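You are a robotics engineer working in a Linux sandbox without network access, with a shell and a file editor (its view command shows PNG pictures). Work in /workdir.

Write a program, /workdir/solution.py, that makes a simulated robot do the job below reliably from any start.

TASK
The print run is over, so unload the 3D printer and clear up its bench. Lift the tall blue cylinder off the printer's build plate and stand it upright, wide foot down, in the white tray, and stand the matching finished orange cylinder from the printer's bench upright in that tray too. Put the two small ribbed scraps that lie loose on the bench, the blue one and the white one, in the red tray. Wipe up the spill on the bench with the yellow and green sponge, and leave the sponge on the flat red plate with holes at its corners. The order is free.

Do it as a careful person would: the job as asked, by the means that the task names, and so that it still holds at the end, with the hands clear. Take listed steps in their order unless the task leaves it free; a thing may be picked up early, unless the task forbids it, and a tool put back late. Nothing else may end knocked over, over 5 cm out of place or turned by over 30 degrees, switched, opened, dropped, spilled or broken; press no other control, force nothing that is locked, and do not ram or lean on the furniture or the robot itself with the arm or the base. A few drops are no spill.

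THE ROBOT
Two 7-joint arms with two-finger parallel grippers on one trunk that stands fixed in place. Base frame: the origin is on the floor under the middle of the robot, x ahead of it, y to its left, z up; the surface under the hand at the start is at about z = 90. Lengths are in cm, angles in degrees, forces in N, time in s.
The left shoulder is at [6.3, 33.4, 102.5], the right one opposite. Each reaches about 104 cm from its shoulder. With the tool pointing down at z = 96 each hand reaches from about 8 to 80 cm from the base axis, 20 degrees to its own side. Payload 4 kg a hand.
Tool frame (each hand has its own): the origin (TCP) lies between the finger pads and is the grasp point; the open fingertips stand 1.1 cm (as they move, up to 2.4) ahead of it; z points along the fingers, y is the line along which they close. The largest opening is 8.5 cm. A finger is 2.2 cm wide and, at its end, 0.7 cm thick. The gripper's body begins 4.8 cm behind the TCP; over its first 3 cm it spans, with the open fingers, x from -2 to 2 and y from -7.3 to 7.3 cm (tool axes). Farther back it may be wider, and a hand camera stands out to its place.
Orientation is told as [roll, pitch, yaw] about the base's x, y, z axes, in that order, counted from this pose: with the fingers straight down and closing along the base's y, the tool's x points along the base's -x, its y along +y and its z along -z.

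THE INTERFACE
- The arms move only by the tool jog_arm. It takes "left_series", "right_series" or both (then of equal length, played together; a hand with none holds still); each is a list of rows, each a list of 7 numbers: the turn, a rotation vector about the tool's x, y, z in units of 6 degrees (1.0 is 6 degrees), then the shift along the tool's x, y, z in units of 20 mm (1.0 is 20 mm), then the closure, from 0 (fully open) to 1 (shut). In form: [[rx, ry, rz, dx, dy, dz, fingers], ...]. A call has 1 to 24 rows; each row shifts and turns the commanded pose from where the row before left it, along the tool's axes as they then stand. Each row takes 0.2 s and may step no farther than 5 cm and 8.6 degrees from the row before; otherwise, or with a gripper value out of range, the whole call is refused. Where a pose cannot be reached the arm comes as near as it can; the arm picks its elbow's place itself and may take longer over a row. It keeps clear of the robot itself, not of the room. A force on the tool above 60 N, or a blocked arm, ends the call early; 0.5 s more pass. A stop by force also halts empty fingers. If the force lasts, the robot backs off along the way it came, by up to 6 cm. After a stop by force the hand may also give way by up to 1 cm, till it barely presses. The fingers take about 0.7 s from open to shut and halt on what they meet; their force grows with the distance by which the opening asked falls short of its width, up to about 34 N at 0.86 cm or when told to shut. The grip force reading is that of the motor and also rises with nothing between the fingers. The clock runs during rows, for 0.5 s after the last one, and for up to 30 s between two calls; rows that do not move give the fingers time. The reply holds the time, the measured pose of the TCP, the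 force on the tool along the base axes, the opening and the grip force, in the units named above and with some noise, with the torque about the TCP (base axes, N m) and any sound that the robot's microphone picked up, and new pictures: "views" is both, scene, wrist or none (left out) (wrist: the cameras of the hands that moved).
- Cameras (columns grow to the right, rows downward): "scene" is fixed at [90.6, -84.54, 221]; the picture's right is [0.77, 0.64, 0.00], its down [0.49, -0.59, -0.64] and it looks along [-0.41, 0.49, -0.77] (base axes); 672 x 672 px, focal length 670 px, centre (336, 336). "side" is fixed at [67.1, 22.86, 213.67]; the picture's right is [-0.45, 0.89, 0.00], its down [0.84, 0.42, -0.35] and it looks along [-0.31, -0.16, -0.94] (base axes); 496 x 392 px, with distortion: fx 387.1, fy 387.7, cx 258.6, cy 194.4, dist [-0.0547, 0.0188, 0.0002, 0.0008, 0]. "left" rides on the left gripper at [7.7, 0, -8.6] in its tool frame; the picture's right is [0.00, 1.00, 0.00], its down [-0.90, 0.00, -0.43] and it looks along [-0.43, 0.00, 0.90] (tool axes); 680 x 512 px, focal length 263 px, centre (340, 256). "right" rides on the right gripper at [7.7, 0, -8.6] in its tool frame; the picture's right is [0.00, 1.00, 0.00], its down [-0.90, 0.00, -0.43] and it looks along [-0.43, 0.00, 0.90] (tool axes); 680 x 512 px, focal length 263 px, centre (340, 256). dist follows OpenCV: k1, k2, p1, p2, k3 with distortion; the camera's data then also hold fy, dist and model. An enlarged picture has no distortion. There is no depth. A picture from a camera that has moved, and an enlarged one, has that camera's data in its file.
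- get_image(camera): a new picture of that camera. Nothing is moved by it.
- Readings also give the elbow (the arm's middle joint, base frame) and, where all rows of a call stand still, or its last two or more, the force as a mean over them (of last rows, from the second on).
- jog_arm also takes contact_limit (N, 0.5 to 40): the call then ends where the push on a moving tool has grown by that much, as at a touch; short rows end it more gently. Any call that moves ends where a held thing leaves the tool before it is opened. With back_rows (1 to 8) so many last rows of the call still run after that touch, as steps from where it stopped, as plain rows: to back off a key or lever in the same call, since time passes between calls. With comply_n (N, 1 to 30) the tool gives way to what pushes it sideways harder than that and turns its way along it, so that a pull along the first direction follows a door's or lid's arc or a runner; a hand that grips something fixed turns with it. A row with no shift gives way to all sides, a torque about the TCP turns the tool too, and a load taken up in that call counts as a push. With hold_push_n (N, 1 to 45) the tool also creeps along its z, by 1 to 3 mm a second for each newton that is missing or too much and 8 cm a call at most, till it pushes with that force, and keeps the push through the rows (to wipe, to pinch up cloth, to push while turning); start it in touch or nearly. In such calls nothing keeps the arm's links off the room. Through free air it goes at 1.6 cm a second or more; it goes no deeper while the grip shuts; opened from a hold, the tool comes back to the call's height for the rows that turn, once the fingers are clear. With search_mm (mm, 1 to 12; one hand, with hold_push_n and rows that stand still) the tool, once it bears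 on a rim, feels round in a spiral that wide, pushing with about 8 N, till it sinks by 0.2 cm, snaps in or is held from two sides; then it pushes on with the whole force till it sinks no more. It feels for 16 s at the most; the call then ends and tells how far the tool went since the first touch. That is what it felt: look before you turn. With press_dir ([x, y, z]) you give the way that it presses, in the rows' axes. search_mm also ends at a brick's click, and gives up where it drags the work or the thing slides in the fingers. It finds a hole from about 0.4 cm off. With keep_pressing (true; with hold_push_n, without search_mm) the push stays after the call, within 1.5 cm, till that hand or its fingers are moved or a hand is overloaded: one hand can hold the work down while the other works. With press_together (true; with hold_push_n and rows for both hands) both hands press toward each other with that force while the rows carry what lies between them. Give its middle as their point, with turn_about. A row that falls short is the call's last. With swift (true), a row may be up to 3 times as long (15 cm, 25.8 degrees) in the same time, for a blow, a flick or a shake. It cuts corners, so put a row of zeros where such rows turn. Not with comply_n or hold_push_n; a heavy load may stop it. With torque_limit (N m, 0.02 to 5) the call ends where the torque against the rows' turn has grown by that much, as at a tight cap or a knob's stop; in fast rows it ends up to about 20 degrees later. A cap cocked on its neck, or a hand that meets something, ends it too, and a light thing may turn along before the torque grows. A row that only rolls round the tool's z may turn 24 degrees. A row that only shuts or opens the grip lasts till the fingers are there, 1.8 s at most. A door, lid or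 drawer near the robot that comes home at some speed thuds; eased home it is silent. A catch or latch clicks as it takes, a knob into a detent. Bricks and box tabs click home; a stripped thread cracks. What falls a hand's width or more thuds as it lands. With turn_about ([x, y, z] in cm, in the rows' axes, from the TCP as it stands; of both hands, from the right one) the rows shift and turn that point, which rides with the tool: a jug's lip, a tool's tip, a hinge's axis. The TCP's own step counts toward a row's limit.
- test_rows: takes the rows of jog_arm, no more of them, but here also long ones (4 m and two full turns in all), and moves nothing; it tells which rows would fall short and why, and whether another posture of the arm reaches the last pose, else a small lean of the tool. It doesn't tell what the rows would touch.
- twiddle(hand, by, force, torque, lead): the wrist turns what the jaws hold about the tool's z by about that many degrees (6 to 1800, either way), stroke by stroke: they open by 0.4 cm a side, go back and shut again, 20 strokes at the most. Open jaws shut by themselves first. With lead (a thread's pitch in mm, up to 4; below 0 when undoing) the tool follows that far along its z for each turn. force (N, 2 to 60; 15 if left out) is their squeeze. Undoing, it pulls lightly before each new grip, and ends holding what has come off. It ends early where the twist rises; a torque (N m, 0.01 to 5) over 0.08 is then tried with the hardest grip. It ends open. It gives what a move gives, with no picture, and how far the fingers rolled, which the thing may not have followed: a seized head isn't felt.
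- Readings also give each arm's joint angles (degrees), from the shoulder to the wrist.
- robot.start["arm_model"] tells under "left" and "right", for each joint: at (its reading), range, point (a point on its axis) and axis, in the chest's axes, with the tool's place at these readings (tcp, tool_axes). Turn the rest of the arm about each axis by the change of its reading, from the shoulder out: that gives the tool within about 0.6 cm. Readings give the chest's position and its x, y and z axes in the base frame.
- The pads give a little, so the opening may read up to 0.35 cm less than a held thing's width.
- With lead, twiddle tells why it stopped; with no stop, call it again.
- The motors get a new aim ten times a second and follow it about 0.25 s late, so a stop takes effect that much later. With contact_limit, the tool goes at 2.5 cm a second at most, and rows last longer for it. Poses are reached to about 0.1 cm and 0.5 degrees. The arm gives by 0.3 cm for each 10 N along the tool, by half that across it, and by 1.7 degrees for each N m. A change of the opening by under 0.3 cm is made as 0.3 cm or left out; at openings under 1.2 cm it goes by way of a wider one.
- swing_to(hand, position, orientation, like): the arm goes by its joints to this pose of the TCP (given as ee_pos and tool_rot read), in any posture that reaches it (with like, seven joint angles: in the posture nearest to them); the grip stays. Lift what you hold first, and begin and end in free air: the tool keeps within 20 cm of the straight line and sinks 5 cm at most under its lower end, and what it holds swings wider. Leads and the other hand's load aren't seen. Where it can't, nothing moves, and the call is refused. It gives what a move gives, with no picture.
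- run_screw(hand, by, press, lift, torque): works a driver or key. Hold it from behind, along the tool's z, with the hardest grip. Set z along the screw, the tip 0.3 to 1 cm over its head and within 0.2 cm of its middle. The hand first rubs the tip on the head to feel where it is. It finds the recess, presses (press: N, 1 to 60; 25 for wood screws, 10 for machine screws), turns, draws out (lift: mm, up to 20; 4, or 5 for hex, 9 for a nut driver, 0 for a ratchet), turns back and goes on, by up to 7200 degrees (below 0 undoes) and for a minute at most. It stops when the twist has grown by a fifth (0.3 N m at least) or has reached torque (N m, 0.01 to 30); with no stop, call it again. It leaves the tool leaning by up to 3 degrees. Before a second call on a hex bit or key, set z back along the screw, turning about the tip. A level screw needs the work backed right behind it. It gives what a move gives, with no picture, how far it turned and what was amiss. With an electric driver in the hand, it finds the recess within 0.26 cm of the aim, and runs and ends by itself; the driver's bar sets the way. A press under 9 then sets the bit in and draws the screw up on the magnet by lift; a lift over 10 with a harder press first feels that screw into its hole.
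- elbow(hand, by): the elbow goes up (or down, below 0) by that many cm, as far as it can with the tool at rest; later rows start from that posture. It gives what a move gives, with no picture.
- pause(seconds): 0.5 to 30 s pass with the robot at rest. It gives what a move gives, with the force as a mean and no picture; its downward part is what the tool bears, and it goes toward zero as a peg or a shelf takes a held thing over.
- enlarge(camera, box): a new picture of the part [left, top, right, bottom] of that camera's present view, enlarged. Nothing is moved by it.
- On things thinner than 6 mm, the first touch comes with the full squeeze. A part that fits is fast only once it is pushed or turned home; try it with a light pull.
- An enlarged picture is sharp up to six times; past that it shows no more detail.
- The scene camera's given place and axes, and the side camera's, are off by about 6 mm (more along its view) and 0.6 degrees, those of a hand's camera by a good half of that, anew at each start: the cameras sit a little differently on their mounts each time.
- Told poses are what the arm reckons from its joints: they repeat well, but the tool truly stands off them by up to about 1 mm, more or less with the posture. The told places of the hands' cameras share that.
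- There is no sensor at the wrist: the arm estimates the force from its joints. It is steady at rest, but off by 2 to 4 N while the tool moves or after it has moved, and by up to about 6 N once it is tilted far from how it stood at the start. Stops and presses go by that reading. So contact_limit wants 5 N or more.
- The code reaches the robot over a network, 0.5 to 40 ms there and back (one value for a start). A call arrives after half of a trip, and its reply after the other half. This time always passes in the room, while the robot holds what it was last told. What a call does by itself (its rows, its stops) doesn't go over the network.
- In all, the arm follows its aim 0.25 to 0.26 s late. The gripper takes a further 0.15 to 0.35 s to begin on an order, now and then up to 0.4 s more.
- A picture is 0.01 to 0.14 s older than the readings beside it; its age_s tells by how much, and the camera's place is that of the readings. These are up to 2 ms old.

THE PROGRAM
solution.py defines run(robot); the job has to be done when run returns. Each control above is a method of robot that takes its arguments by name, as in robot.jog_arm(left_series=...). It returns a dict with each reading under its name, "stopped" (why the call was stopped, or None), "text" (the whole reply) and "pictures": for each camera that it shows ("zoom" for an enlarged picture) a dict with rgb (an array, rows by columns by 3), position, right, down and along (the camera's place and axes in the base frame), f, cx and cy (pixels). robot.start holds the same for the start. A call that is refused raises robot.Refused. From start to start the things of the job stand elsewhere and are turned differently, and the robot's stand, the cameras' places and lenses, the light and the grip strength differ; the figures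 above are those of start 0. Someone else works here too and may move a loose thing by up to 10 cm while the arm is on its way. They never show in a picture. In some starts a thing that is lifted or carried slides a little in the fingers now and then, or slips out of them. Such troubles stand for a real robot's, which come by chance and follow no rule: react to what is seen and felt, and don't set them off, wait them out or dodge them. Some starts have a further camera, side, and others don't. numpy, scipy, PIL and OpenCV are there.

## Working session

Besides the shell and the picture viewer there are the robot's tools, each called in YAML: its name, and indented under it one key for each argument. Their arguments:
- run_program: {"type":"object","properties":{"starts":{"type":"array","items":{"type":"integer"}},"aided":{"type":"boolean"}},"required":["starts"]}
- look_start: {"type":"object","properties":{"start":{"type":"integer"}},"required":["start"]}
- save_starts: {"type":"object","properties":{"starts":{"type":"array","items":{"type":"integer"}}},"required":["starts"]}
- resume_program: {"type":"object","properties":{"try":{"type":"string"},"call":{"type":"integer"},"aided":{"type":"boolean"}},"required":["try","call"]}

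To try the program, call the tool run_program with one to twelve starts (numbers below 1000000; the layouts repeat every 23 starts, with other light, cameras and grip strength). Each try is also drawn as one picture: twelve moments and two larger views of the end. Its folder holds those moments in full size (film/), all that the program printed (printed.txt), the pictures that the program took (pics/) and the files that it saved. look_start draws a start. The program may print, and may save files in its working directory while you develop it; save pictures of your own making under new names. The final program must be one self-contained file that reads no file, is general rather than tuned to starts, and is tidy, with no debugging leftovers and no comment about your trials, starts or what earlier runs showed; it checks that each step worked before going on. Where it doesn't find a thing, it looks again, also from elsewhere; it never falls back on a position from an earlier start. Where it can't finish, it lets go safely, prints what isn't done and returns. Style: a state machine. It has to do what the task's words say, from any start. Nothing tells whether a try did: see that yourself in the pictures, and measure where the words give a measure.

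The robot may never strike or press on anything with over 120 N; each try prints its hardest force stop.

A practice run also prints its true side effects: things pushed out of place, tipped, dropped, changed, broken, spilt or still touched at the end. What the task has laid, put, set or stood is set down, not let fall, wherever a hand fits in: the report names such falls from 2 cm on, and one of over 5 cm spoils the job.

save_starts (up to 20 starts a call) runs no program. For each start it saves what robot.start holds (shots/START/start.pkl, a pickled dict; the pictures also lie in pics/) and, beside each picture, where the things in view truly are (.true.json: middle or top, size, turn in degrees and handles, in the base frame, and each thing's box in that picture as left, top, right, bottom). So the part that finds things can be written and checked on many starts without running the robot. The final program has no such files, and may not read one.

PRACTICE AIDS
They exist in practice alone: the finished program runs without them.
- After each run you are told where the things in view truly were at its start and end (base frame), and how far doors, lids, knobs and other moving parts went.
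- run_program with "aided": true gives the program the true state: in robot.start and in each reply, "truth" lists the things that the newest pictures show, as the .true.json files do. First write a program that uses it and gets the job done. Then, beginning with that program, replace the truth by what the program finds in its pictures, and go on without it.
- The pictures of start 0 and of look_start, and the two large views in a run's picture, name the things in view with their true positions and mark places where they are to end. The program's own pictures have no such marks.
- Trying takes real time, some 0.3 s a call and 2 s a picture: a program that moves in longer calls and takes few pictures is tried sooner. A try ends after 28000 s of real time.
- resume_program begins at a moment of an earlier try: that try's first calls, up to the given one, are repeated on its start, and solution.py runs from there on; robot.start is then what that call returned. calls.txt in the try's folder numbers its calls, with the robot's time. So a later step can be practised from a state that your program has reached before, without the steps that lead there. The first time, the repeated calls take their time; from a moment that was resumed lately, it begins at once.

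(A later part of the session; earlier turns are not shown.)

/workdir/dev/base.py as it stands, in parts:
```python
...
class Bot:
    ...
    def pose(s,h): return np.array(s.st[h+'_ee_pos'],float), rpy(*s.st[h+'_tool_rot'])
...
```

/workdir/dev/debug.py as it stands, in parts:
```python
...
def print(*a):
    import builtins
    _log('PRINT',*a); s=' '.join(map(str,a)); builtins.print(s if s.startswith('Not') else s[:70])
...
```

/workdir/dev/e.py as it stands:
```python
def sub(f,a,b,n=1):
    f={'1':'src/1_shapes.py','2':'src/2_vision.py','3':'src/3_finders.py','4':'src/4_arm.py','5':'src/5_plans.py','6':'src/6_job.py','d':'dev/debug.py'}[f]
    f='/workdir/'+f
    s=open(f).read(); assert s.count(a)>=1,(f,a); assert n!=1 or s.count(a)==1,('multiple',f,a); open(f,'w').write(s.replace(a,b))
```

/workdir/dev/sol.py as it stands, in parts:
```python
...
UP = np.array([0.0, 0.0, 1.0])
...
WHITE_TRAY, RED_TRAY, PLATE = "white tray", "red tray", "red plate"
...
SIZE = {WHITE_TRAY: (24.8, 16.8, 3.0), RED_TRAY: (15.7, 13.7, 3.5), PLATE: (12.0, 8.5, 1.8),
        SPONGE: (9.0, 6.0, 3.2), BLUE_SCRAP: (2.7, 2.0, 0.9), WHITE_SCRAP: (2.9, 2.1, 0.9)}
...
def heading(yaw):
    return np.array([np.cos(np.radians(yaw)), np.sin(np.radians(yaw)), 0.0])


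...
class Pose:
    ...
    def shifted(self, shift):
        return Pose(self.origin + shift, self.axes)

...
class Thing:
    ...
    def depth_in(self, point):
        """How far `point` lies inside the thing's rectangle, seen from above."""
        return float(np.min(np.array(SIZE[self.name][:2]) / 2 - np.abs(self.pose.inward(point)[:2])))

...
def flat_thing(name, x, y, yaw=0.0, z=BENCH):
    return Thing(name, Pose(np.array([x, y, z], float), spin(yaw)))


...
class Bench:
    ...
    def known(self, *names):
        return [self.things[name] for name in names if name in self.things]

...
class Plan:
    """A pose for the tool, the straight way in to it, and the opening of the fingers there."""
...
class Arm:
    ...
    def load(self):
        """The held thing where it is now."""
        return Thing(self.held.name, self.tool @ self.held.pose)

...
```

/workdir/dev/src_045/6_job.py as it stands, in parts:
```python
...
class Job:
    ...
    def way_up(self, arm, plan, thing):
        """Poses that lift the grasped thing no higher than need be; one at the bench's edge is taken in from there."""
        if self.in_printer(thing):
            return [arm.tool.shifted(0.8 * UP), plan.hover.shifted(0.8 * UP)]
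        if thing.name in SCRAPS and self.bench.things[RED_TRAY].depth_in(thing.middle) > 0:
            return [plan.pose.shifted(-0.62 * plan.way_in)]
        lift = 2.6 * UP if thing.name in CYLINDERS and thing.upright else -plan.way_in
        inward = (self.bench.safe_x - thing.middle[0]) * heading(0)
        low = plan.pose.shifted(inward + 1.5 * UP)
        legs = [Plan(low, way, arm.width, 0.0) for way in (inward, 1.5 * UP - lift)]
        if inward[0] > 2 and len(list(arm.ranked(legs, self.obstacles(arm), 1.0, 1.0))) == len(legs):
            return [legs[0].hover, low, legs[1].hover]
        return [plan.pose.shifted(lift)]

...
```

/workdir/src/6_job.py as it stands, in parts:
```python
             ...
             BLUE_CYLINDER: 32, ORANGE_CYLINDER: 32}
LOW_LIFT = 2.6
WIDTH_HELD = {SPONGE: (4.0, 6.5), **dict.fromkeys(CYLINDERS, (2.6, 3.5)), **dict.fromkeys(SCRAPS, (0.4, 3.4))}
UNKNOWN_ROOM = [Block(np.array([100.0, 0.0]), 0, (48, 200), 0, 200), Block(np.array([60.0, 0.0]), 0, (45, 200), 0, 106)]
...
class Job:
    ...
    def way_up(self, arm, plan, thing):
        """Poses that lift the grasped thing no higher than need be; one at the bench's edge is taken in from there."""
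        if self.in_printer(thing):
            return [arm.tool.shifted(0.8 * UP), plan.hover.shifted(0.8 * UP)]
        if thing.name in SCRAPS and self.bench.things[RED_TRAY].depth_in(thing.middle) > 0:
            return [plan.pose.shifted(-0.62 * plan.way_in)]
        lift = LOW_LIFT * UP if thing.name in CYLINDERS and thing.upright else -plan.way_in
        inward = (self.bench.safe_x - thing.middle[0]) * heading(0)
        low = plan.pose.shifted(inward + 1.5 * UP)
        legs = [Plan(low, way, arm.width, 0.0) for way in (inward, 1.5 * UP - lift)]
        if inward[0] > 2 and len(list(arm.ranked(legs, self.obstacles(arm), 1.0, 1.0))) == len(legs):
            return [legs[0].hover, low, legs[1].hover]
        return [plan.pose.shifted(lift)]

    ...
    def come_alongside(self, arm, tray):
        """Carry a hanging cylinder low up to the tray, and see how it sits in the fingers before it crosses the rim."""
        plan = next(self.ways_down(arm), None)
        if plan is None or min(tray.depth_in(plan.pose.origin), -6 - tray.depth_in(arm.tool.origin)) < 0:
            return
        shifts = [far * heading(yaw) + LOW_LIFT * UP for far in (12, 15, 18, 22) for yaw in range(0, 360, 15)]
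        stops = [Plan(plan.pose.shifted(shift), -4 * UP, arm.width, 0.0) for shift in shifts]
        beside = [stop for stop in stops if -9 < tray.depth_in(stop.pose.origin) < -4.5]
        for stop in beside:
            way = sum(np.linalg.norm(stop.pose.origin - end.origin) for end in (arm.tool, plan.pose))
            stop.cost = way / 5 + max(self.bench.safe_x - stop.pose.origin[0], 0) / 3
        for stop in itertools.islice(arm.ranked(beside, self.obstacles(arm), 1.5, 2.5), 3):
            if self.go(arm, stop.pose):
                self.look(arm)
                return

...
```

```bash
cd /workdir/dev && python3 - <<'E'
from e import sub
sub('3','''    guesses = [(max(peaks)[1:], 0.5, 3, 0.7)]
    guesses += [((*last.pose.origin[:2], last.yaw / 10), 0.3, 2, 0.87) for last in bench.known(WHITE_TRAY)]
    for start, least_seen, least_sides, least_fit in guesses:
''','''    guesses = [((*last.pose.origin[:2], last.yaw / 10), 0.3, 2) for last in bench.known(WHITE_TRAY)]
    best_share, best = 0.85, None
    for start, least_seen, least_sides in [*guesses, (max(peaks)[1:], 0.5, 3)]:
''')
sub('3','''        if cornered and in_sight.mean() >= least_seen and on_rim.sum() >= least_fit * in_sight.sum():
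            return flat_thing(WHITE_TRAY, q[0], q[1], 10 * q[2])
    return None
''','''        if cornered and in_sight.mean() >= least_seen and on_rim[in_sight].mean() > best_share:
            best_share, best = on_rim[in_sight].mean(), flat_thing(WHITE_TRAY, q[0], q[1], 10 * q[2])
    return best
''')
E
python3 - <<'E'
import pickle,numpy as np,collections
B=pickle.load(open('/workdir/dev/wt.pkl','rb'))
def rule(p,o,tie_old=True):
    best,bs=None,0.85
    for x,ls in ((o,0.3),(p,0.5)) if tie_old else ((p,0.5),(o,0.3)):
        if x[2] and x[3]>=ls and x[4]>bs: best,bs=x,x[4]
    return best
for t in (True,False):
    C=collections.Counter(); E=[]
    for name,n,case,(p,o) in B:
        r=rule(p,o,t); C[case,'none' if r is None else 'ok' if r[0]<1.3 else 'WRONG']+=1
        if r is not None: E.append(r[0])
    print(sorted(C.items()),np.percentile(E,[50,90,99]))
E
```

```text
[(('moved', 'WRONG'), 3), (('moved', 'none'), 196), (('moved', 'ok'), 585), (('still', 'WRONG'), 1), (('still', 'none'), 72), (('still', 'ok'), 711)] [0.36827257 0.55455913 0.75956461]
[(('moved', 'WRONG'), 3), (('moved', 'none'), 196), (('moved', 'ok'), 585), (('still', 'WRONG'), 1), (('still', 'none'), 72), (('still', 'ok'), 711)] [0.37150637 0.55268386 0.75593704]
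```

```bash
cd /workdir/dev && python3 - <<'E'
from e import sub
sub('6','''        shifts = [far * heading(yaw) + LOW_LIFT * UP for far in (12, 15, 18, 22) for yaw in range(0, 360, 15)]
        stops = [Plan(plan.pose.shifted(shift), -4 * UP, arm.width, 0.0) for shift in shifts]
''','''        low = plan.pose.shifted((SIZE[tray.name][2] + 0.6) * UP)
        stops = [Plan(low.shifted(far * heading(yaw)), -3 * UP, arm.width, 0.0)
                 for far in (12, 15, 18, 22) for yaw in range(0, 360, 15)]
''')
sub('6','''lift = LOW_LIFT * UP if''','''lift = 2.6 * UP if''')
sub('6','''LOW_LIFT = 2.6
''','')
sub('6','''        if plan is None or min(tray.depth_in(plan.pose.origin), -6 - tray.depth_in(arm.tool.origin)) < 0:
''','''        if plan is None or tray.depth_in(plan.pose.origin) < 0 or tray.depth_in(arm.tool.origin) > -9:
''')
E
cd .. && grep -n "def come_alongside" -A20 src/6_job.py; python3 dev/build.py x dev/debug.py
```

```text
567:    def come_alongside(self, arm, tray):
568-        """Carry a hanging cylinder low up to the tray, and see how it sits in the fingers before it crosses the rim."""
569-        plan = next(self.ways_down(arm), None)
570-        if plan is None or tray.depth_in(plan.pose.origin) < 0 or tray.depth_in(arm.tool.origin) > -9:
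571-            return
572-        low = plan.pose.shifted((SIZE[tray.name][2] + 0.6) * UP)
573-        stops = [Plan(low.shifted(far * heading(yaw)), -3 * UP, arm.width, 0.0)
574-                 for far in (12, 15, 18, 22) for yaw in range(0, 360, 15)]
575-        beside = [stop for stop in stops if -9 < tray.depth_in(stop.pose.origin) < -4.5]
576-        for stop in beside:
577-            way = sum(np.linalg.norm(stop.pose.origin - end.origin) for end in (arm.tool, plan.pose))
578-            stop.cost = way / 5 + max(self.bench.safe_x - stop.pose.origin[0], 0) / 3
579-        for stop in itertools.islice(arm.ranked(beside, self.obstacles(arm), 1.5, 2.5), 3):
580-            if self.go(arm, stop.pose):
581-                self.look(arm)
582-                return
583-
584-    def bring_to(self, arm, plans):
585-        return any(self.approach(arm, plan, entry) for plan in itertools.islice(plans, 5)
586-                   for entry in (*self.low_entries(arm, plan), None))
587-
```

run_program:
  starts: [407,408,409,410,411,412,413,414,415,416,417,418]

```text
start 407: the program ran to its end; ended at 295 s after 210 calls; force stops 0; side effects: none; picture: runs/047_start407/film.png
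truly, at the start (base frame, cm): blue cylinder middle [88.3, 7.7, 106.1], turned -92.0 degrees; finished parts tray top [31.7, -16.9, 90.3], turned -90.0 degrees; printed cylinder middle [50.6, -32.4, 96.8], turned 166.0 degrees; support scrap middle [48.8, 0.6, 90.5], turned 93.0 degrees; scrap tray middle [50.1, 15.6, 91.7], turned -61.0 degrees; support scrap middle [52.6, -45.8, 90.5], turned 41.0 degrees; sponge middle [31.7, 31.1, 91.6]; printed base plate middle [45.5, 32.5, 90.9], turned -19.0 degrees; finished parts tray middle [31.7, -16.9, 91.5], turned -90.0 degrees; support scrap middle [49.2, 10.4, 90.9], turned 49.0 degrees; cable chain middle [70.5, 13.7, 122.9], slid to 0.0 (shut 0.0, open 5.2); printer print button middle [66.9, -17.1, 105.2], slid to -0.0 (shut 0.0, open 0.2); printer heat button middle [66.9, -20.3, 105.2], slid to -0.0 (shut 0.0, open 0.2); support scrap middle [53.2, 17.9, 90.9], turned 3.0 degrees; printer purge button middle [66.9, -23.5, 105.2], slid to -0.0 (shut 0.0, open 0.2); printer home button middle [66.9, -17.1, 102.4], slid to -0.0 (shut 0.0, open 0.2)
truly, at the end (base frame, cm): blue cylinder middle [33.4, -21.9, 97.2], turned -152.0 degrees; finished parts tray top [31.7, -16.9, 90.3], turned -90.0 degrees; printed cylinder middle [32.0, -11.6, 97.2], turned -124.0 degrees; support scrap middle [52.9, 13.1, 90.9], turned 120.0 degrees; scrap tray middle [50.1, 15.6, 91.7], turned -61.0 degrees; support scrap middle [49.0, 15.2, 90.9], turned 101.0 degrees; sponge middle [45.5, 32.6, 93.4]; printed base plate middle [45.5, 32.5, 90.9], turned -19.0 degrees
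truly, parts that move: cable chain slides from 0 (shut) to 52 (open) mm: 0 at the start, 0 to 0 on the way, 0 at the end; printer print button slides from 0 (shut) to 2 (open) mm: -0 at the start, -0 to -0 on the way, -0 at the end; printer heat button slides from 0 (shut) to 2 (open) mm: -0 at the start, -0 to -0 on the way, -0 at the end; printer purge button slides from 0 (shut) to 2 (open) mm: -0 at the start, -0 to -0 on the way, -0 at the end; printer home button slides from 0 (shut) to 2 (open) mm: -0 at the start, -0 to -0 on the way, -0 at the end; printer bed out button slides from 0 (shut) to 2 (open) mm: -0 at the start, -0 to -0 on the way, -0 at the end; printer stop button slides from 0 (shut) to 2 (open) mm: -0 at the start, -0 to -0 on the way, -0 at the end; printer unload button slides from 0 (shut) to 2 (open) mm: -0 at the start, -0 to -0 on the way, -0 at the end
The job is done.

start 408: the program ran to its end; ended at 400 s after 263 calls; force stops 0; side effects: none; picture: runs/047_start408/film.png
truly, at the start (base frame, cm): blue cylinder middle [83.3, 17.7, 106.1], turned -92.0 degrees; finished parts tray top [30.3, -4.7, 90.3], turned 138.0 degrees; printed cylinder middle [22.6, -38.6, 96.8], turned -96.0 degrees; support scrap middle [61.3, 7.1, 90.5], turned 140.0 degrees; scrap tray middle [43.7, 22.8, 91.7], turned 7.0 degrees; support scrap middle [29.0, -21.8, 90.5], turned 34.0 degrees; sponge middle [26.4, 45.9, 91.6]; printed base plate middle [42.7, 37.9, 90.9], turned 26.0 degrees; printer print button middle [61.9, -7.1, 105.2], slid to -0.0 (shut 0.0, open 0.2); printer heat button middle [61.9, -10.3, 105.2], slid to -0.0 (shut 0.0, open 0.2); printer purge button middle [61.9, -13.5, 105.2], slid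 to -0.0 (shut 0.0, open 0.2); finished parts tray middle [30.3, -4.7, 91.5], turned 138.0 degrees; support scrap middle [42.7, 26.6, 90.9], turned 71.0 degrees; printer home button middle [61.9, -7.1, 102.4], slid to -0.0 (shut 0.0, open 0.2); printer bed out button middle [61.9, -10.3, 102.4], slid to -0.0 (shut 0.0, open 0.2); printer stop button middle [61.9, -13.5, 102.4], slid to -0.0 (shut 0.0, open 0.2)
truly, at the end (base frame, cm): blue cylinder middle [34.7, -8.6, 97.2], turned -132.0 degrees; finished parts tray top [30.3, -4.7, 90.3], turned 138.0 degrees; printed cylinder middle [25.9, -1.0, 97.2], turned -6.0 degrees; support scrap middle [47.1, 24.2, 90.9], turned -179.0 degrees; scrap tray middle [43.7, 22.8, 91.7], turned 7.0 degrees; support scrap middle [42.6, 21.7, 90.9], turned 61.0 degrees; sponge middle [42.5, 37.7, 93.4]; printed base plate middle [42.7, 37.9, 90.9], turned 26.0 degrees; open glue pot middle [52.0, 48.5, 90.9], turned -90.0 degrees
truly, parts that move: printer print button slides from 0 (shut) to 2 (open) mm: -0 at the start, -0 to -0 on the way, -0 at the end; printer heat button slides from 0 (shut) to 2 (open) mm: -0 at the start, -0 to -0 on the way, -0 at the end; printer purge button slides from 0 (shut) to 2 (open) mm: -0 at the start, -0 to -0 on the way, -0 at the end; printer home button slides from 0 (shut) to 2 (open) mm: -0 at the start, -0 to -0 on the way, -0 at the end; printer bed out button slides from 0 (shut) to 2 (open) mm: -0 at the start, -0 to -0 on the way, -0 at the end; printer stop button slides from 0 (shut) to 2 (open) mm: -0 at the start, -0 to -0 on the way, -0 at the end; cable chain slides from 0 (shut) to 52 (open) mm: 0 at the start, 0 to 0 on the way, 0 at the end; printer gantry slides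 from 0 (shut) to 162 (open) mm: 0 at the start, 0 to 0 on the way, 0 at the end
The job is done.

start 409: the program ran to its end; ended at 340 s after 219 calls; force stops 0; side effects: none; picture: runs/047_start409/film.png
truly, at the start (base frame, cm): blue cylinder middle [78.3, 7.7, 106.1], turned -92.0 degrees; finished parts tray top [23.2, -10.9, 90.3], turned -72.0 degrees; printed cylinder middle [31.6, -48.3, 96.8], turned 66.0 degrees; support scrap middle [48.0, -8.0, 90.5], turned -151.0 degrees; scrap tray middle [40.8, 16.1, 91.7], turned 170.0 degrees; support scrap middle [19.0, -52.0, 90.5], turned -117.0 degrees; sponge middle [19.0, 36.9, 91.6]; printed base plate middle [34.8, 52.8, 90.9], turned 79.0 degrees; printer print button middle [56.9, -17.1, 105.2], slid to -0.0 (shut 0.0, open 0.2); printer heat button middle [56.9, -20.3, 105.2], slid to -0.0 (shut 0.0, open 0.2); printer home button middle [56.9, -17.1, 102.4], slid to -0.0 (shut 0.0, open 0.2); printer purge button middle [56.9, -23.5, 105.2], slid to -0.0 (shut 0.0, open 0.2); cable chain middle [60.5, 13.7, 122.9], slid to 0.0 (shut 0.0, open 5.2); printer bed out button middle [56.9, -20.3, 102.4], slid to -0.0 (shut 0.0, open 0.2); support scrap middle [37.3, 20.1, 90.9], turned -80.0 degrees; printer unload button middle [56.9, -17.1, 99.7], slid to -0.0 (shut 0.0, open 0.2)
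truly, at the end (base frame, cm): blue cylinder middle [26.0, -15.5, 97.2], turned -152.0 degrees; finished parts tray top [23.2, -10.9, 90.3], turned -72.0 degrees; printed cylinder middle [21.7, -5.3, 97.2], turned -164.0 degrees; support scrap middle [37.1, 15.6, 90.9], turned -90.0 degrees; scrap tray middle [40.8, 16.1, 91.7], turned 170.0 degrees; support scrap middle [41.9, 17.3, 90.9], turned -20.0 degrees; sponge middle [34.8, 52.6, 93.4]; printed base plate middle [34.8, 52.8, 90.9], turned 80.0 degrees; sanding block middle [50.5, 64.0, 91.5], turned -32.0 degrees
truly, parts that move: printer print button slides from 0 (shut) to 2 (open) mm: -0 at the start, -0 to -0 on the way, -0 at the end; printer heat button slides from 0 (shut) to 2 (open) mm: -0 at the start, -0 to -0 on the way, -0 at the end; printer home button slides from 0 (shut) to 2 (open) mm: -0 at the start, -0 to -0 on the way, -0 at the end; printer purge button slides from 0 (shut) to 2 (open) mm: -0 at the start, -0 to -0 on the way, -0 at the end; cable chain slides from 0 (shut) to 52 (open) mm: 0 at the start, 0 to 0 on the way, 0 at the end; printer bed out button slides from 0 (shut) to 2 (open) mm: -0 at the start, -0 to -0 on the way, -0 at the end; printer unload button slides from 0 (shut) to 2 (open) mm: -0 at the start, -0 to -0 on the way, -0 at the end; printer gantry slides from 0 (shut) to 162 (open) mm: 0 at the start, 0 to 0 on the way, 0 at the end
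The job is done.

start 410: the program ran to its end; ended at 390 s after 277 calls; force stops 0; side effects: none; picture: runs/047_start410/film.png
truly, at the start (base frame, cm): blue cylinder middle [78.3, -37.3, 106.1], turned -92.0 degrees; finished parts tray top [25.8, -58.5, 90.3], turned 153.0 degrees; printed cylinder middle [18.0, -85.0, 96.8], turned -161.0 degrees; support scrap middle [54.7, -60.1, 90.5], turned -74.0 degrees; scrap tray middle [40.9, -32.6, 91.7], turned -20.0 degrees; support scrap middle [37.3, -96.3, 90.5], turned -129.0 degrees; sponge middle [24.7, -4.2, 91.6]; printed base plate middle [36.0, -11.8, 90.9], turned 92.0 degrees; cable chain middle [60.5, -31.3, 122.9], slid to 0.0 (shut 0.0, open 5.2); support scrap middle [43.6, -37.2, 90.9], turned 90.0 degrees; open glue pot middle [47.0, -6.5, 90.9], turned -90.0 degrees; foam glue dabber middle [51.5, -12.5, 92.5]; printer gantry middle [67.3, -38.6, 121.9], slid to 0.0 (shut 0.0, open 16.2); support scrap middle [41.7, -28.8, 90.9], turned 44.0 degrees; printer print button middle [56.9, -62.1, 105.2], slid to -0.0 (shut 0.0, open 0.2); printer home button middle [56.9, -62.1, 102.4], slid to -0.0 (shut 0.0, open 0.2)
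truly, at the end (base frame, cm): blue cylinder middle [31.1, -59.6, 97.2], turned 168.0 degrees; finished parts tray top [25.8, -58.5, 90.3], turned 153.0 degrees; printed cylinder middle [21.0, -56.1, 97.2], turned -141.0 degrees; support scrap middle [38.2, -34.1, 90.9], turned -52.0 degrees; scrap tray middle [40.9, -32.6, 91.7], turned -20.0 degrees; support scrap middle [41.2, -32.5, 90.9], turned -60.0 degrees; sponge middle [36.0, -11.7, 93.4]; printed base plate middle [36.0, -11.8, 90.9], turned 92.0 degrees; finished parts tray middle [25.8, -58.5, 91.5], turned 153.0 degrees; printer print button middle [56.9, -62.1, 105.2], slid to -0.0 (shut 0.0, open 0.2); printer purge button middle [56.9, -68.5, 105.2], slid to -0.0 (shut 0.0, open 0.2); printer home button middle [56.9, -62.1, 102.4], slid to -0.0 (shut 0.0, open 0.2); printer unload button middle [56.9, -62.1, 99.7], slid to -0.0 (shut 0.0, open 0.2); printer power switch middle [56.7, -62.8, 95.9], turned to 12.0 degrees (shut -12.0, open 12.0); support scrap middle [43.6, -37.2, 90.9], turned 90.0 degrees; memory stick middle [50.0, -75.8, 93.0], turned -90.0 degrees
truly, parts that move: cable chain slides from 0 (shut) to 52 (open) mm: 0 at the start, 0 to 0 on the way, 0 at the end; printer gantry slides from 0 (shut) to 162 (open) mm: 0 at the start, 0 to 0 on the way, 0 at the end; printer print button slides from 0 (shut) to 2 (open) mm: -0 at the start, -0 to -0 on the way, -0 at the end; printer home button slides from 0 (shut) to 2 (open) mm: -0 at the start, -0 to -0 on the way, -0 at the end; printer heat button slides from 0 (shut) to 2 (open) mm: -0 at the start, -0 to -0 on the way, -0 at the end; print head slides from 0 (shut) to 100 (open) mm: 0 at the start, 0 to 0 on the way, 0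 at the end; parts scale tare button slides from 0 (shut) to 2 (open) mm: -0 at the start, -0 to -0 on the way, -0 at the end; printer purge button slides from 0 (shut) to 2 (open) mm: -0 at the start, -0 to -0 on the way, -0 at the end
grip (white scrap): the fingers closed to 0.0 cm
The job is done.

start 411: the program ran to its end; ended at 341 s after 241 calls; force stops 0; side effects: none; picture: runs/047_start411/film.png
truly, at the start (base frame, cm): blue cylinder middle [78.3, 12.7, 106.1], turned -92.0 degrees; finished parts tray top [34.7, -9.3, 90.3], turned -177.0 degrees; printed cylinder middle [36.7, -31.2, 96.8], turned 60.0 degrees; support scrap middle [53.5, -0.4, 90.5], turned 167.0 degrees; scrap tray middle [40.7, 13.9, 91.7], turned -167.0 degrees; support scrap middle [30.8, -43.6, 90.5], turned 135.0 degrees; sponge middle [21.8, 40.0, 91.6]; printed base plate middle [36.2, 38.4, 90.9], turned -80.0 degrees; printer print button middle [56.9, -12.1, 105.2], slid to -0.0 (shut 0.0, open 0.2); printer heat button middle [56.9, -15.3, 105.2], slid to -0.0 (shut 0.0, open 0.2); printer purge button middle [56.9, -18.5, 105.2], slid to -0.0 (shut 0.0, open 0.2); cable chain middle [60.5, 18.7, 122.9], slid to 0.0 (shut 0.0, open 5.2); printer home button middle [56.9, -12.1, 102.4], slid to -0.0 (shut 0.0, open 0.2); printer bed out button middle [56.9, -15.3, 102.4], slid to -0.0 (shut 0.0, open 0.2); printer stop button middle [56.9, -18.5, 102.4], slid to -0.0 (shut 0.0, open 0.2); printer unload button middle [56.9, -12.1, 99.7], slid to -0.0 (shut 0.0, open 0.2)
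truly, at the end (base frame, cm): blue cylinder middle [40.6, -8.9, 97.2], turned -92.0 degrees; finished parts tray top [34.7, -9.3, 90.3], turned -177.0 degrees; printed cylinder middle [29.3, -9.9, 97.2], turned 129.0 degrees; support scrap middle [37.5, 11.8, 90.9], turned -159.0 degrees; scrap tray middle [40.7, 13.9, 91.7], turned -167.0 degrees; support scrap middle [42.3, 15.9, 90.9], turned -46.0 degrees; sponge middle [36.4, 38.5, 93.4]; printed base plate middle [36.2, 38.4, 90.9], turned -80.0 degrees; open glue pot middle [47.0, 43.5, 90.9], turned -90.0 degrees; sanding block middle [50.5, 69.0, 91.5], turned -32.0 degrees
truly, parts that move: printer print button slides from 0 (shut) to 2 (open) mm: -0 at the start, -0 to -0 on the way, -0 at the end; printer heat button slides from 0 (shut) to 2 (open) mm: -0 at the start, -0 to -0 on the way, -0 at the end; printer purge button slides from 0 (shut) to 2 (open) mm: -0 at the start, -0 to -0 on the way, -0 at the end; cable chain slides from 0 (shut) to 52 (open) mm: 0 at the start, 0 to 0 on the way, 0 at the end; printer home button slides from 0 (shut) to 2 (open) mm: -0 at the start, -0 to -0 on the way, -0 at the end; printer bed out button slides from 0 (shut) to 2 (open) mm: -0 at the start, -0 to -0 on the way, -0 at the end; printer stop button slides from 0 (shut) to 2 (open) mm: -0 at the start, -0 to -0 on the way, -0 at the end; printer unload button slides from 0 (shut) to 2 (open) mm: -0 at the start, -0 to -0 on the way, -0 at the end
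carry (white scrap): stopped in row 13 (right hand): the held thing le
The job is done.

start 412: the program ran to its end; ended at 314 s after 214 calls; force stops 0; side effects: none; picture: runs/047_start412/film.png
truly, at the start (base frame, cm): blue cylinder middle [88.3, 7.7, 106.1], turned -92.0 degrees; finished parts tray top [38.4, -15.1, 90.3], turned -172.0 degrees; printed cylinder middle [49.7, -42.3, 96.8], turned -145.0 degrees; support scrap middle [60.7, -13.9, 90.5], turned 30.0 degrees; scrap tray middle [51.9, 8.9, 91.7], turned 1.0 degrees; support scrap middle [50.7, -27.9, 90.5], turned 154.0 degrees; sponge middle [29.3, 28.8, 91.6]; printed base plate middle [44.6, 28.3, 90.9], turned -81.0 degrees; finished parts tray middle [38.4, -15.1, 91.5], turned -172.0 degrees; printer print button middle [66.9, -17.1, 105.2], slid to -0.0 (shut 0.0, open 0.2); cable chain middle [70.5, 13.7, 122.9], slid to 0.0 (shut 0.0, open 5.2); support scrap middle [51.3, 12.7, 90.9], turned 65.0 degrees; printer heat button middle [66.9, -20.3, 105.2], slid to -0.0 (shut 0.0, open 0.2); printer purge button middle [66.9, -23.5, 105.2], slid to -0.0 (shut 0.0, open 0.2); printer home button middle [66.9, -17.1, 102.4], slid to -0.0 (shut 0.0, open 0.2); printer bed out button middle [66.9, -20.3, 102.4], slid to -0.0 (shut 0.0, open 0.2)
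truly, at the end (base frame, cm): blue cylinder middle [44.5, -14.0, 97.2], turned -102.0 degrees; finished parts tray top [38.4, -15.1, 90.3], turned -172.0 degrees; printed cylinder middle [33.1, -15.9, 97.2], turned -64.0 degrees; support scrap middle [48.8, 10.2, 90.9], turned 52.0 degrees; scrap tray middle [51.9, 8.9, 91.7], turned 1.0 degrees; support scrap middle [51.9, 7.5, 90.9], turned 140.0 degrees; sponge middle [44.7, 27.9, 93.4]; printed base plate middle [44.6, 28.3, 90.9], turned -81.0 degrees
truly, parts that move: printer print button slides from 0 (shut) to 2 (open) mm: -0 at the start, -0 to -0 on the way, -0 at the end; cable chain slides from 0 (shut) to 52 (open) mm: 0 at the start, 0 to 0 on the way, 0 at the end; printer heat button slides from 0 (shut) to 2 (open) mm: -0 at the start, -0 to -0 on the way, -0 at the end; printer purge button slides from 0 (shut) to 2 (open) mm: -0 at the start, -0 to -0 on the way, -0 at the end; printer home button slides from 0 (shut) to 2 (open) mm: -0 at the start, -0 to -0 on the way, -0 at the end; printer bed out button slides from 0 (shut) to 2 (open) mm: -0 at the start, -0 to -0 on the way, -0 at the end; printer stop button slides from 0 (shut) to 2 (open) mm: -0 at the start, -0 to -0 on the way, -0 at the end; printer unload button slides from 0 (shut) to 2 (open) mm: -0 at the start, -0 to -0 on the way, -0 at the end
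The job is done.

start 413: the program ran to its end; ended at 324 s after 212 calls; force stops 0; side effects: none; picture: runs/047_start413/film.png
truly, at the start (base frame, cm): blue cylinder middle [78.3, 7.7, 106.1], turned -92.0 degrees; finished parts tray top [34.8, -13.7, 90.3], turned 0.0 degrees; printed cylinder middle [32.0, -50.1, 96.8], turned 97.0 degrees; support scrap middle [50.7, -20.9, 90.5], turned -136.0 degrees; scrap tray middle [40.0, 12.0, 91.7], turned -90.0 degrees; support scrap middle [23.9, -59.5, 90.5], turned -127.0 degrees; sponge middle [23.5, 33.2, 91.6]; printed base plate middle [30.7, 51.2, 90.9], turned -125.0 degrees; cable chain middle [60.5, 13.7, 122.9], slid to 0.0 (shut 0.0, open 5.2); printer heat button middle [56.9, -20.3, 105.2], slid to -0.0 (shut 0.0, open 0.2); printer print button middle [56.9, -17.1, 105.2], slid to -0.0 (shut 0.0, open 0.2); printer purge button middle [56.9, -23.5, 105.2], slid to -0.0 (shut 0.0, open 0.2); finished parts tray middle [34.8, -13.7, 91.5], turned 0.0 degrees; support scrap middle [36.6, 7.9, 90.9], turned 20.0 degrees; printer bed out button middle [56.9, -20.3, 102.4], slid to -0.0 (shut 0.0, open 0.2); printer home button middle [56.9, -17.1, 102.4], slid to -0.0 (shut 0.0, open 0.2)
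truly, at the end (base frame, cm): blue cylinder middle [40.3, -13.2, 97.2], turned -114.0 degrees; finished parts tray top [34.8, -13.7, 90.3], turned 0.0 degrees; printed cylinder middle [29.1, -13.5, 97.2], turned -162.0 degrees; support scrap middle [41.0, 8.2, 90.9], turned -171.0 degrees; scrap tray middle [40.0, 12.0, 91.7], turned -90.0 degrees; support scrap middle [38.7, 13.3, 90.9], turned -20.0 degrees; sponge middle [30.5, 50.9, 93.4]; printed base plate middle [30.7, 51.2, 90.9], turned -125.0 degrees; sanding block middle [50.5, 64.0, 91.5], turned -32.0 degrees
truly, parts that move: cable chain slides from 0 (shut) to 52 (open) mm: 0 at the start, 0 to 0 on the way, 0 at the end; printer heat button slides from 0 (shut) to 2 (open) mm: -0 at the start, -0 to -0 on the way, -0 at the end; printer print button slides from 0 (shut) to 2 (open) mm: -0 at the start, -0 to -0 on the way, -0 at the end; printer purge button slides from 0 (shut) to 2 (open) mm: -0 at the start, -0 to -0 on the way, -0 at the end; printer bed out button slides from 0 (shut) to 2 (open) mm: -0 at the start, -0 to -0 on the way, -0 at the end; printer home button slides from 0 (shut) to 2 (open) mm: -0 at the start, -0 to -0 on the way, -0 at the end; printer stop button slides from 0 (shut) to 2 (open) mm: -0 at the start, -0 to -0 on the way, -0 at the end; printer load button slides from 0 (shut) to 2 (open) mm: -0 at the start, -0 to -0 on the way, -0 at the end
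The job is done.

start 414: the program ran to its end; ended at 318 s after 218 calls; force stops 0; side effects: none; picture: runs/047_start414/film.png
truly, at the start (base frame, cm): blue cylinder middle [78.3, 2.7, 106.1], turned -92.0 degrees; finished parts tray top [25.1, -17.7, 90.3], turned 103.0 degrees; printed cylinder middle [20.2, -58.3, 96.8], turned 55.0 degrees; support scrap middle [46.0, -19.8, 90.5], turned 108.0 degrees; scrap tray middle [42.4, 14.5, 91.7], turned -9.0 degrees; support scrap middle [33.9, -52.3, 90.5], turned 146.0 degrees; sponge middle [23.3, 24.7, 91.6]; printed base plate middle [35.1, 44.5, 90.9], turned -138.0 degrees; cable chain middle [60.5, 8.7, 122.9], slid to 0.0 (shut 0.0, open 5.2); printer print button middle [56.9, -22.1, 105.2], slid to -0.0 (shut 0.0, open 0.2); printer heat button middle [56.9, -25.3, 105.2], slid to -0.0 (shut 0.0, open 0.2); finished parts tray middle [25.1, -17.7, 91.5], turned 103.0 degrees; printer purge button middle [56.9, -28.5, 105.2], slid to -0.0 (shut 0.0, open 0.2); printer home button middle [56.9, -22.1, 102.4], slid to -0.0 (shut 0.0, open 0.2); support scrap middle [45.9, 10.5, 90.9], turned 101.0 degrees; printer bed out button middle [56.9, -25.3, 102.4], slid to -0.0 (shut 0.0, open 0.2)
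truly, at the end (base frame, cm): blue cylinder middle [26.0, -22.4, 97.2], turned -162.0 degrees; finished parts tray top [25.1, -17.7, 90.3], turned 103.0 degrees; printed cylinder middle [24.2, -12.2, 97.2], turned -175.0 degrees; support scrap middle [38.5, 13.6, 90.9], turned 160.0 degrees; scrap tray middle [42.4, 14.5, 91.7], turned -9.0 degrees; support scrap middle [43.3, 14.2, 90.9], turned -149.0 degrees; sponge middle [35.3, 44.4, 93.4]; printed base plate middle [35.1, 44.5, 90.9], turned -138.0 degrees; sanding block middle [50.5, 59.0, 91.5], turned -32.0 degrees; memory stick middle [50.0, -39.2, 93.0], turned -90.0 degrees
truly, parts that move: cable chain slides from 0 (shut) to 52 (open) mm: 0 at the start, 0 to 0 on the way, 0 at the end; printer print button slides from 0 (shut) to 2 (open) mm: -0 at the start, -0 to -0 on the way, -0 at the end; printer heat button slides from 0 (shut) to 2 (open) mm: -0 at the start, -0 to -0 on the way, -0 at the end; printer purge button slides from 0 (shut) to 2 (open) mm: -0 at the start, -0 to -0 on the way, -0 at the end; printer home button slides from 0 (shut) to 2 (open) mm: -0 at the start, -0 to -0 on the way, -0 at the end; printer bed out button slides from 0 (shut) to 2 (open) mm: -0 at the start, -0 to -0 on the way, -0 at the end; printer stop button slides from 0 (shut) to 2 (open) mm: -0 at the start, -0 to -0 on the way, -0 at the end; printer unload button slides from 0 (shut) to 2 (open) mm: -0 at the start, -0 to -0 on the way, -0 at the end
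The job is done.

start 415: the program ran to its end; ended at 294 s after 208 calls; force stops 1, the hardest at 60 N; side effects: none; picture: runs/047_start415/film.png
truly, at the start (base frame, cm): blue cylinder middle [83.3, 2.7, 106.1], turned -92.0 degrees; finished parts tray top [32.5, -16.3, 90.3], turned 131.0 degrees; printed cylinder middle [35.2, -48.6, 96.8], turned -73.0 degrees; support scrap middle [56.0, -11.7, 90.5], turned 65.0 degrees; scrap tray middle [45.0, 7.0, 91.7], turned -90.0 degrees; support scrap middle [26.5, -35.9, 90.5], turned -110.0 degrees; sponge middle [27.1, 20.7, 91.6]; printed base plate middle [46.7, 24.5, 90.9], turned -177.0 degrees; cable chain middle [65.5, 8.7, 122.9], slid to 0.0 (shut 0.0, open 5.2); support scrap middle [41.6, 2.9, 90.9], turned 20.0 degrees; support scrap middle [48.9, 7.5, 90.9], turned -26.0 degrees; finished parts tray middle [32.5, -16.3, 91.5], turned 131.0 degrees; printer print button middle [61.9, -22.1, 105.2], slid to -0.0 (shut 0.0, open 0.2); printer heat button middle [61.9, -25.3, 105.2], slid to -0.0 (shut 0.0, open 0.2); printer purge button middle [61.9, -28.5, 105.2], slid to -0.0 (shut 0.0, open 0.2); printer home button middle [61.9, -22.1, 102.4], slid to -0.0 (shut 0.0, open 0.2)
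truly, at the end (base frame, cm): blue cylinder middle [28.7, -11.7, 97.2], turned -142.0 degrees; finished parts tray top [32.5, -16.3, 90.3], turned 131.0 degrees; printed cylinder middle [36.1, -20.4, 97.2], turned 7.0 degrees; support scrap middle [43.9, 10.5, 90.9], turned 10.0 degrees; scrap tray middle [45.0, 7.0, 91.7], turned -90.0 degrees; support scrap middle [43.8, 7.1, 90.9], turned -79.0 degrees; sponge middle [46.5, 24.5, 93.4]; printed base plate middle [46.7, 24.5, 90.9], turned -177.0 degrees
truly, parts that move: cable chain slides from 0 (shut) to 52 (open) mm: 0 at the start, 0 to 0 on the way, 0 at the end; printer print button slides from 0 (shut) to 2 (open) mm: -0 at the start, -0 to -0 on the way, -0 at the end; printer heat button slides from 0 (shut) to 2 (open) mm: -0 at the start, -0 to -0 on the way, -0 at the end; printer purge button slides from 0 (shut) to 2 (open) mm: -0 at the start, -0 to -0 on the way, -0 at the end; printer home button slides from 0 (shut) to 2 (open) mm: -0 at the start, -0 to -0 on the way, -0 at the end; printer bed out button slides from 0 (shut) to 2 (open) mm: -0 at the start, -0 to -0 on the way, -0 at the end; printer stop button slides from 0 (shut) to 2 (open) mm: -0 at the start, -0 to -0 on the way, -0 at the end; printer unload button slides from 0 (shut) to 2 (open) mm: -0 at the start, -0 to -0 on the way, -0 at the end
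The job is done.

start 416: the program ran to its end; ended at 394 s after 264 calls; force stops 0; side effects: none; picture: runs/047_start416/film.png
truly, at the start (base frame, cm): blue cylinder middle [83.3, 7.7, 106.1], turned -92.0 degrees; finished parts tray top [31.8, -21.3, 90.3], turned 178.0 degrees; printed cylinder middle [32.2, -51.9, 96.8], turned -179.0 degrees; support scrap middle [59.5, -4.0, 90.5], turned -30.0 degrees; scrap tray middle [42.7, 9.4, 91.7], turned -1.0 degrees; support scrap middle [24.4, -40.3, 90.5], turned 162.0 degrees; sponge middle [28.3, 39.2, 91.6]; printed base plate middle [42.2, 40.8, 90.9], turned 2.0 degrees; finished parts tray middle [31.8, -21.3, 91.5], turned 178.0 degrees; support scrap middle [42.2, 13.3, 90.9], turned 63.0 degrees; cable chain middle [65.5, 13.7, 122.9], slid to 0.0 (shut 0.0, open 5.2); support scrap middle [46.8, 6.0, 90.9], turned 109.0 degrees; printer print button middle [61.9, -17.1, 105.2], slid to -0.0 (shut 0.0, open 0.2); printer heat button middle [61.9, -20.3, 105.2], slid to -0.0 (shut 0.0, open 0.2); printer purge button middle [61.9, -23.5, 105.2], slid to -0.0 (shut 0.0, open 0.2); printer home button middle [61.9, -17.1, 102.4], slid to -0.0 (shut 0.0, open 0.2)
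truly, at the end (base frame, cm): blue cylinder middle [37.5, -22.5, 97.2], turned -122.0 degrees; finished parts tray top [31.8, -21.3, 90.3], turned 178.0 degrees; printed cylinder middle [26.5, -20.7, 97.2], turned -69.0 degrees; support scrap middle [39.2, 9.5, 90.9], turned -19.0 degrees; scrap tray middle [42.7, 9.4, 91.7], turned -1.0 degrees; support scrap middle [43.6, 9.7, 90.9], turned -129.0 degrees; sponge middle [42.3, 40.9, 93.4]; printed base plate middle [42.2, 40.8, 90.9], turned 2.0 degrees
truly, parts that move: cable chain slides from 0 (shut) to 52 (open) mm: 0 at the start, 0 to 0 on the way, 0 at the end; printer print button slides from 0 (shut) to 2 (open) mm: -0 at the start, -0 to -0 on the way, -0 at the end; printer heat button slides from 0 (shut) to 2 (open) mm: -0 at the start, -0 to -0 on the way, -0 at the end; printer purge button slides from 0 (shut) to 2 (open) mm: -0 at the start, -0 to -0 on the way, -0 at the end; printer home button slides from 0 (shut) to 2 (open) mm: -0 at the start, -0 to -0 on the way, -0 at the end; printer bed out button slides from 0 (shut) to 2 (open) mm: -0 at the start, -0 to -0 on the way, -0 at the end; printer stop button slides from 0 (shut) to 2 (open) mm: -0 at the start, -0 to -0 on the way, -0 at the end; printer unload button slides from 0 (shut) to 2 (open) mm: -0 at the start, -0 to -0 on the way, -0 at the end
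grip (blue scrap): the fingers closed to 0.0 cm
grip (blue scrap): the fingers closed to 0.0 cm
The job is done.

start 417: the program ran to its end; ended at 340 s after 227 calls; force stops 0; side effects: none; picture: runs/047_start417/film.png
truly, at the start (base frame, cm): blue cylinder middle [83.3, 7.7, 106.1], turned -92.0 degrees; finished parts tray top [29.7, -14.8, 90.3], turned 74.0 degrees; printed cylinder middle [24.2, -46.2, 96.8], turned -143.0 degrees; support scrap middle [57.9, 16.1, 90.5], turned -19.0 degrees; scrap tray middle [47.3, 14.9, 91.7], turned 86.0 degrees; support scrap middle [42.8, -46.8, 90.5], turned 64.0 degrees; sponge middle [30.9, 39.3, 91.6]; printed base plate middle [44.0, 31.0, 90.9], turned -90.0 degrees; finished parts tray middle [29.7, -14.8, 91.5], turned 74.0 degrees; printer print button middle [61.9, -17.1, 105.2], slid to -0.0 (shut 0.0, open 0.2); support scrap middle [43.4, 14.6, 90.9], turned 150.0 degrees; printer heat button middle [61.9, -20.3, 105.2], slid to -0.0 (shut 0.0, open 0.2); printer home button middle [61.9, -17.1, 102.4], slid to -0.0 (shut 0.0, open 0.2); printer purge button middle [61.9, -23.5, 105.2], slid to -0.0 (shut 0.0, open 0.2); printer bed out button middle [61.9, -20.3, 102.4], slid to -0.0 (shut 0.0, open 0.2); cable chain middle [65.5, 13.7, 122.9], slid to 0.0 (shut 0.0, open 5.2)
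truly, at the end (base frame, cm): blue cylinder middle [29.3, -20.4, 97.2], turned -162.0 degrees; finished parts tray top [29.7, -14.8, 90.3], turned 74.0 degrees; printed cylinder middle [31.1, -9.7, 97.2], turned -33.0 degrees; support scrap middle [46.5, 19.1, 90.9], turned 60.0 degrees; scrap tray middle [47.3, 14.9, 91.7], turned 86.0 degrees; support scrap middle [48.3, 13.6, 90.9], turned 120.0 degrees; sponge middle [44.0, 30.9, 93.4]; printed base plate middle [44.0, 31.0, 90.9], turned -90.0 degrees
truly, parts that move: printer print button slides from 0 (shut) to 2 (open) mm: -0 at the start, -0 to -0 on the way, -0 at the end; printer heat button slides from 0 (shut) to 2 (open) mm: -0 at the start, -0 to -0 on the way, -0 at the end; printer home button slides from 0 (shut) to 2 (open) mm: -0 at the start, -0 to -0 on the way, -0 at the end; printer purge button slides from 0 (shut) to 2 (open) mm: -0 at the start, -0 to -0 on the way, -0 at the end; printer bed out button slides from 0 (shut) to 2 (open) mm: -0 at the start, -0 to -0 on the way, -0 at the end; cable chain slides from 0 (shut) to 52 (open) mm: 0 at the start, 0 to 0 on the way, 0 at the end; printer gantry slides from 0 (shut) to 162 (open) mm: 0 at the start, 0 to 0 on the way, 0 at the end; print head slides from 0 (shut) to 100 (open) mm: 0 at the start, 0 to 0 on the way, 0 at the end
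The job is done.

start 418: the program ran to its end; ended at 339 s after 238 calls; force stops 0; side effects: none; picture: runs/047_start418/film.png
truly, at the start (base frame, cm): blue cylinder middle [88.3, 12.7, 106.1], turned -92.0 degrees; finished parts tray top [46.8, -11.3, 90.3], turned 176.0 degrees; printed cylinder middle [43.4, -27.4, 96.8], turned 173.0 degrees; support scrap middle [63.6, 24.1, 90.5], turned 57.0 degrees; scrap tray middle [53.0, 15.0, 91.7], turned 94.0 degrees; support scrap middle [29.7, -17.5, 90.5], turned -50.0 degrees; sponge middle [31.5, 33.1, 91.6]; printed base plate middle [39.7, 51.8, 90.9], turned 74.0 degrees; finished parts tray middle [46.8, -11.3, 91.5], turned 176.0 degrees; printer print button middle [66.9, -12.1, 105.2], slid to -0.0 (shut 0.0, open 0.2); printer heat button middle [66.9, -15.3, 105.2], slid to -0.0 (shut 0.0, open 0.2); printer home button middle [66.9, -12.1, 102.4], slid to -0.0 (shut 0.0, open 0.2); support scrap middle [49.2, 14.2, 90.9], turned 158.0 degrees; printer purge button middle [66.9, -18.5, 105.2], slid to -0.0 (shut 0.0, open 0.2); printer bed out button middle [66.9, -15.3, 102.4], slid to -0.0 (shut 0.0, open 0.2); cable chain middle [70.5, 18.7, 122.9], slid to 0.0 (shut 0.0, open 5.2)
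truly, at the end (base frame, cm): blue cylinder middle [41.2, -11.0, 97.2], turned -92.0 degrees; finished parts tray top [46.8, -11.3, 90.3], turned 176.0 degrees; printed cylinder middle [52.6, -11.7, 97.2], turned -167.0 degrees; support scrap middle [51.6, 18.6, 90.9], turned 60.0 degrees; scrap tray middle [53.0, 15.0, 91.7], turned 94.0 degrees; support scrap middle [54.5, 13.8, 90.9], turned -4.0 degrees; sponge middle [39.8, 51.8, 93.4]; printed base plate middle [39.7, 51.8, 90.9], turned 74.0 degrees
truly, parts that move: printer print button slides from 0 (shut) to 2 (open) mm: -0 at the start, -0 to -0 on the way, -0 at the end; printer heat button slides from 0 (shut) to 2 (open) mm: -0 at the start, -0 to -0 on the way, -0 at the end; printer home button slides from 0 (shut) to 2 (open) mm: -0 at the start, -0 to -0 on the way, -0 at the end; printer purge button slides from 0 (shut) to 2 (open) mm: -0 at the start, -0 to -0 on the way, -0 at the end; printer bed out button slides from 0 (shut) to 2 (open) mm: -0 at the start, -0 to -0 on the way, -0 at the end; cable chain slides from 0 (shut) to 52 (open) mm: 0 at the start, 0 to 0 on the way, 0 at the end; printer gantry slides from 0 (shut) to 162 (open) mm: 0 at the start, 0 to 0 on the way, 0 at the end; print head slides from 0 (shut) to 100 (open) mm: 0 at the start, 0 to 0 on the way, 0 at the end
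grip (blue scrap): the fingers closed to 0.0 cm
The job is done.
```

```bash
cd /workdir && grep -n -B12 -A8 "stop.*60 N\|stop.*force on the tool \(was\|rose\|exceed\)\|stop.*over" runs/047_start415/log.txt | cut -c1-170 | head -60; echo; grep "  stop" runs/047_start415/log.txt | cut -c1-130
```

```text
  stop row 8 (right hand): the force on the tool passed its limit at 60 [ 26.59 -35.83  92.77] w 1.39
  stop row 12 (left hand): the force on the tool changed by as much as  [31.96  3.71 93.08] w 5.21
  stop row 17 (left hand): the force on the tool changed by as much as  [46.34 24.43 94.7 ] w 5.21
  stop row 13 (right hand): the force on the tool changed by as much as [ 28.65 -11.63 100.77] w 3.04
  stop row 13 (right hand): the force on the tool changed by as much as [ 36.03 -20.27 101.01] w 3.07
```

```bash
cd /workdir && for s in 410 416 418; do echo "#### $s"; grep -B9 -A12 "SETBACK the fingers" runs/047_start$s/log.txt | grep -E "find (blue|white) scrap|grasp|feel|fingers|SETBACK|DRAW" | cut -c1-150; done
```

```text
#### 410
  fingers 4.69 4.71 z 108.69
  grasp right [ 37.19 -96.14  92.78 194.63   6.43  -7.66] open 4.69 room 3.0 0.3s
  find white scrap [ 37.29 -96.29  90.  ] yaw 40 area 4.7 | [[((3.5), ([ 37., -96.]), 4.7)]]
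  feel left 0.1 [ 37.14 -95.99  92.82]
  fingers 0 0.0 z 92.8
!! SETBACK the fingers closed to 0.0 cm
PRINT grip (white scrap): the fingers closed to 0.0 cm
  fingers 0.5 0.6 z 92.8
  find white scrap [ 31.8  -91.55  90.  ] yaw 40 area 4.5 | [[((3.1), ([ 32., -92.]), 4.5)]]
  find white scrap [ 31.82 -91.58  90.  ] yaw 43 area 4.6 | [[((3.2), ([ 32., -92.]), 4.6)]]
#### 416
  find blue scrap [59.81 -3.81 90.  ] yaw 138 area 4.4 | [[((3.0), ([60., -4.]), 4.4)]]
  fingers 3.91 3.92 z 125.0
  grasp left [58.89 -3.94 92.84 52.92 19.7   3.47] open 3.91 room 0.66 4.4s
  find blue scrap [59.45 -3.93 90.  ] yaw 141 area 4.5 | [[((3.5), ([59., -4.]), 4.5)]]
  feel left 0.06 [58.55 -4.   92.84]
  fingers 0 0.0 z 93.09
!! SETBACK the fingers closed to 0.0 cm
PRINT grip (blue scrap): the fingers closed to 0.0 cm
  fingers 0.5 0.49 z 93.09
  find blue scrap [60.36 -3.23 90.  ] yaw 172 area 4.3 | [[((3.1), ([60., -3.]), 4.3)]]
  fingers 3.65 3.67 z 108.77
  grasp left [ 59.39  -3.45  92.82 236.28  29.54   5.21] open 3.65 room 0.39 3.8s
  find blue scrap [60.56 -3.18 90.  ] yaw 159 area 4.1 | [[((3.3), ([61., -3.]), 4.1)]]
  feel left 0.08 [59.62 -3.42 92.89]
  fingers 0 0.0 z 92.89
!! SETBACK the fingers closed to 0.0 cm
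PRINT grip (blue scrap): the fingers closed to 0.0 cm
  fingers 0.5 0.59 z 92.89
  find blue scrap [54.49 -4.12 90.  ] yaw 154 area 3.9 | [[((2.9), ([54., -4.]), 3.9)]]
  find blue scrap [54.49 -4.17 90.  ] yaw 179 area 4.0 | [[((3.0), ([54., -4.]), 4.0)]]
#### 418
  find blue scrap [63.68 24.24 90.  ] yaw 50 area 4.0 | [[((3.0), ([64., 24.]), 4.0)]]
  fingers 3.93 3.93 z 108.34
  grasp left [ 63.17  24.39  92.84 166.    18.79  -6.84] open 3.93 room 0.75 5.4s
  find blue scrap [63.64 24.19 90.  ] yaw 70 area 4.2 | [[((3.4), ([64., 24.]), 4.2)]]
  feel left 0.07 [63.14 24.4  92.8 ]
  fingers 0 0.0 z 92.91
!! SETBACK the fingers closed to 0.0 cm
PRINT grip (blue scrap): the fingers closed to 0.0 cm
  fingers 0.5 0.6 z 92.91
  find blue scrap [56.47 29.48 90.  ] yaw 70 area 3.8 | [[((2.9), ([56., 29.]), 3.8)]]
  find blue scrap [56.44 29.42 90.  ] yaw 70 area 3.8 | [[((2.9), ([56., 29.]), 3.8)]]
```

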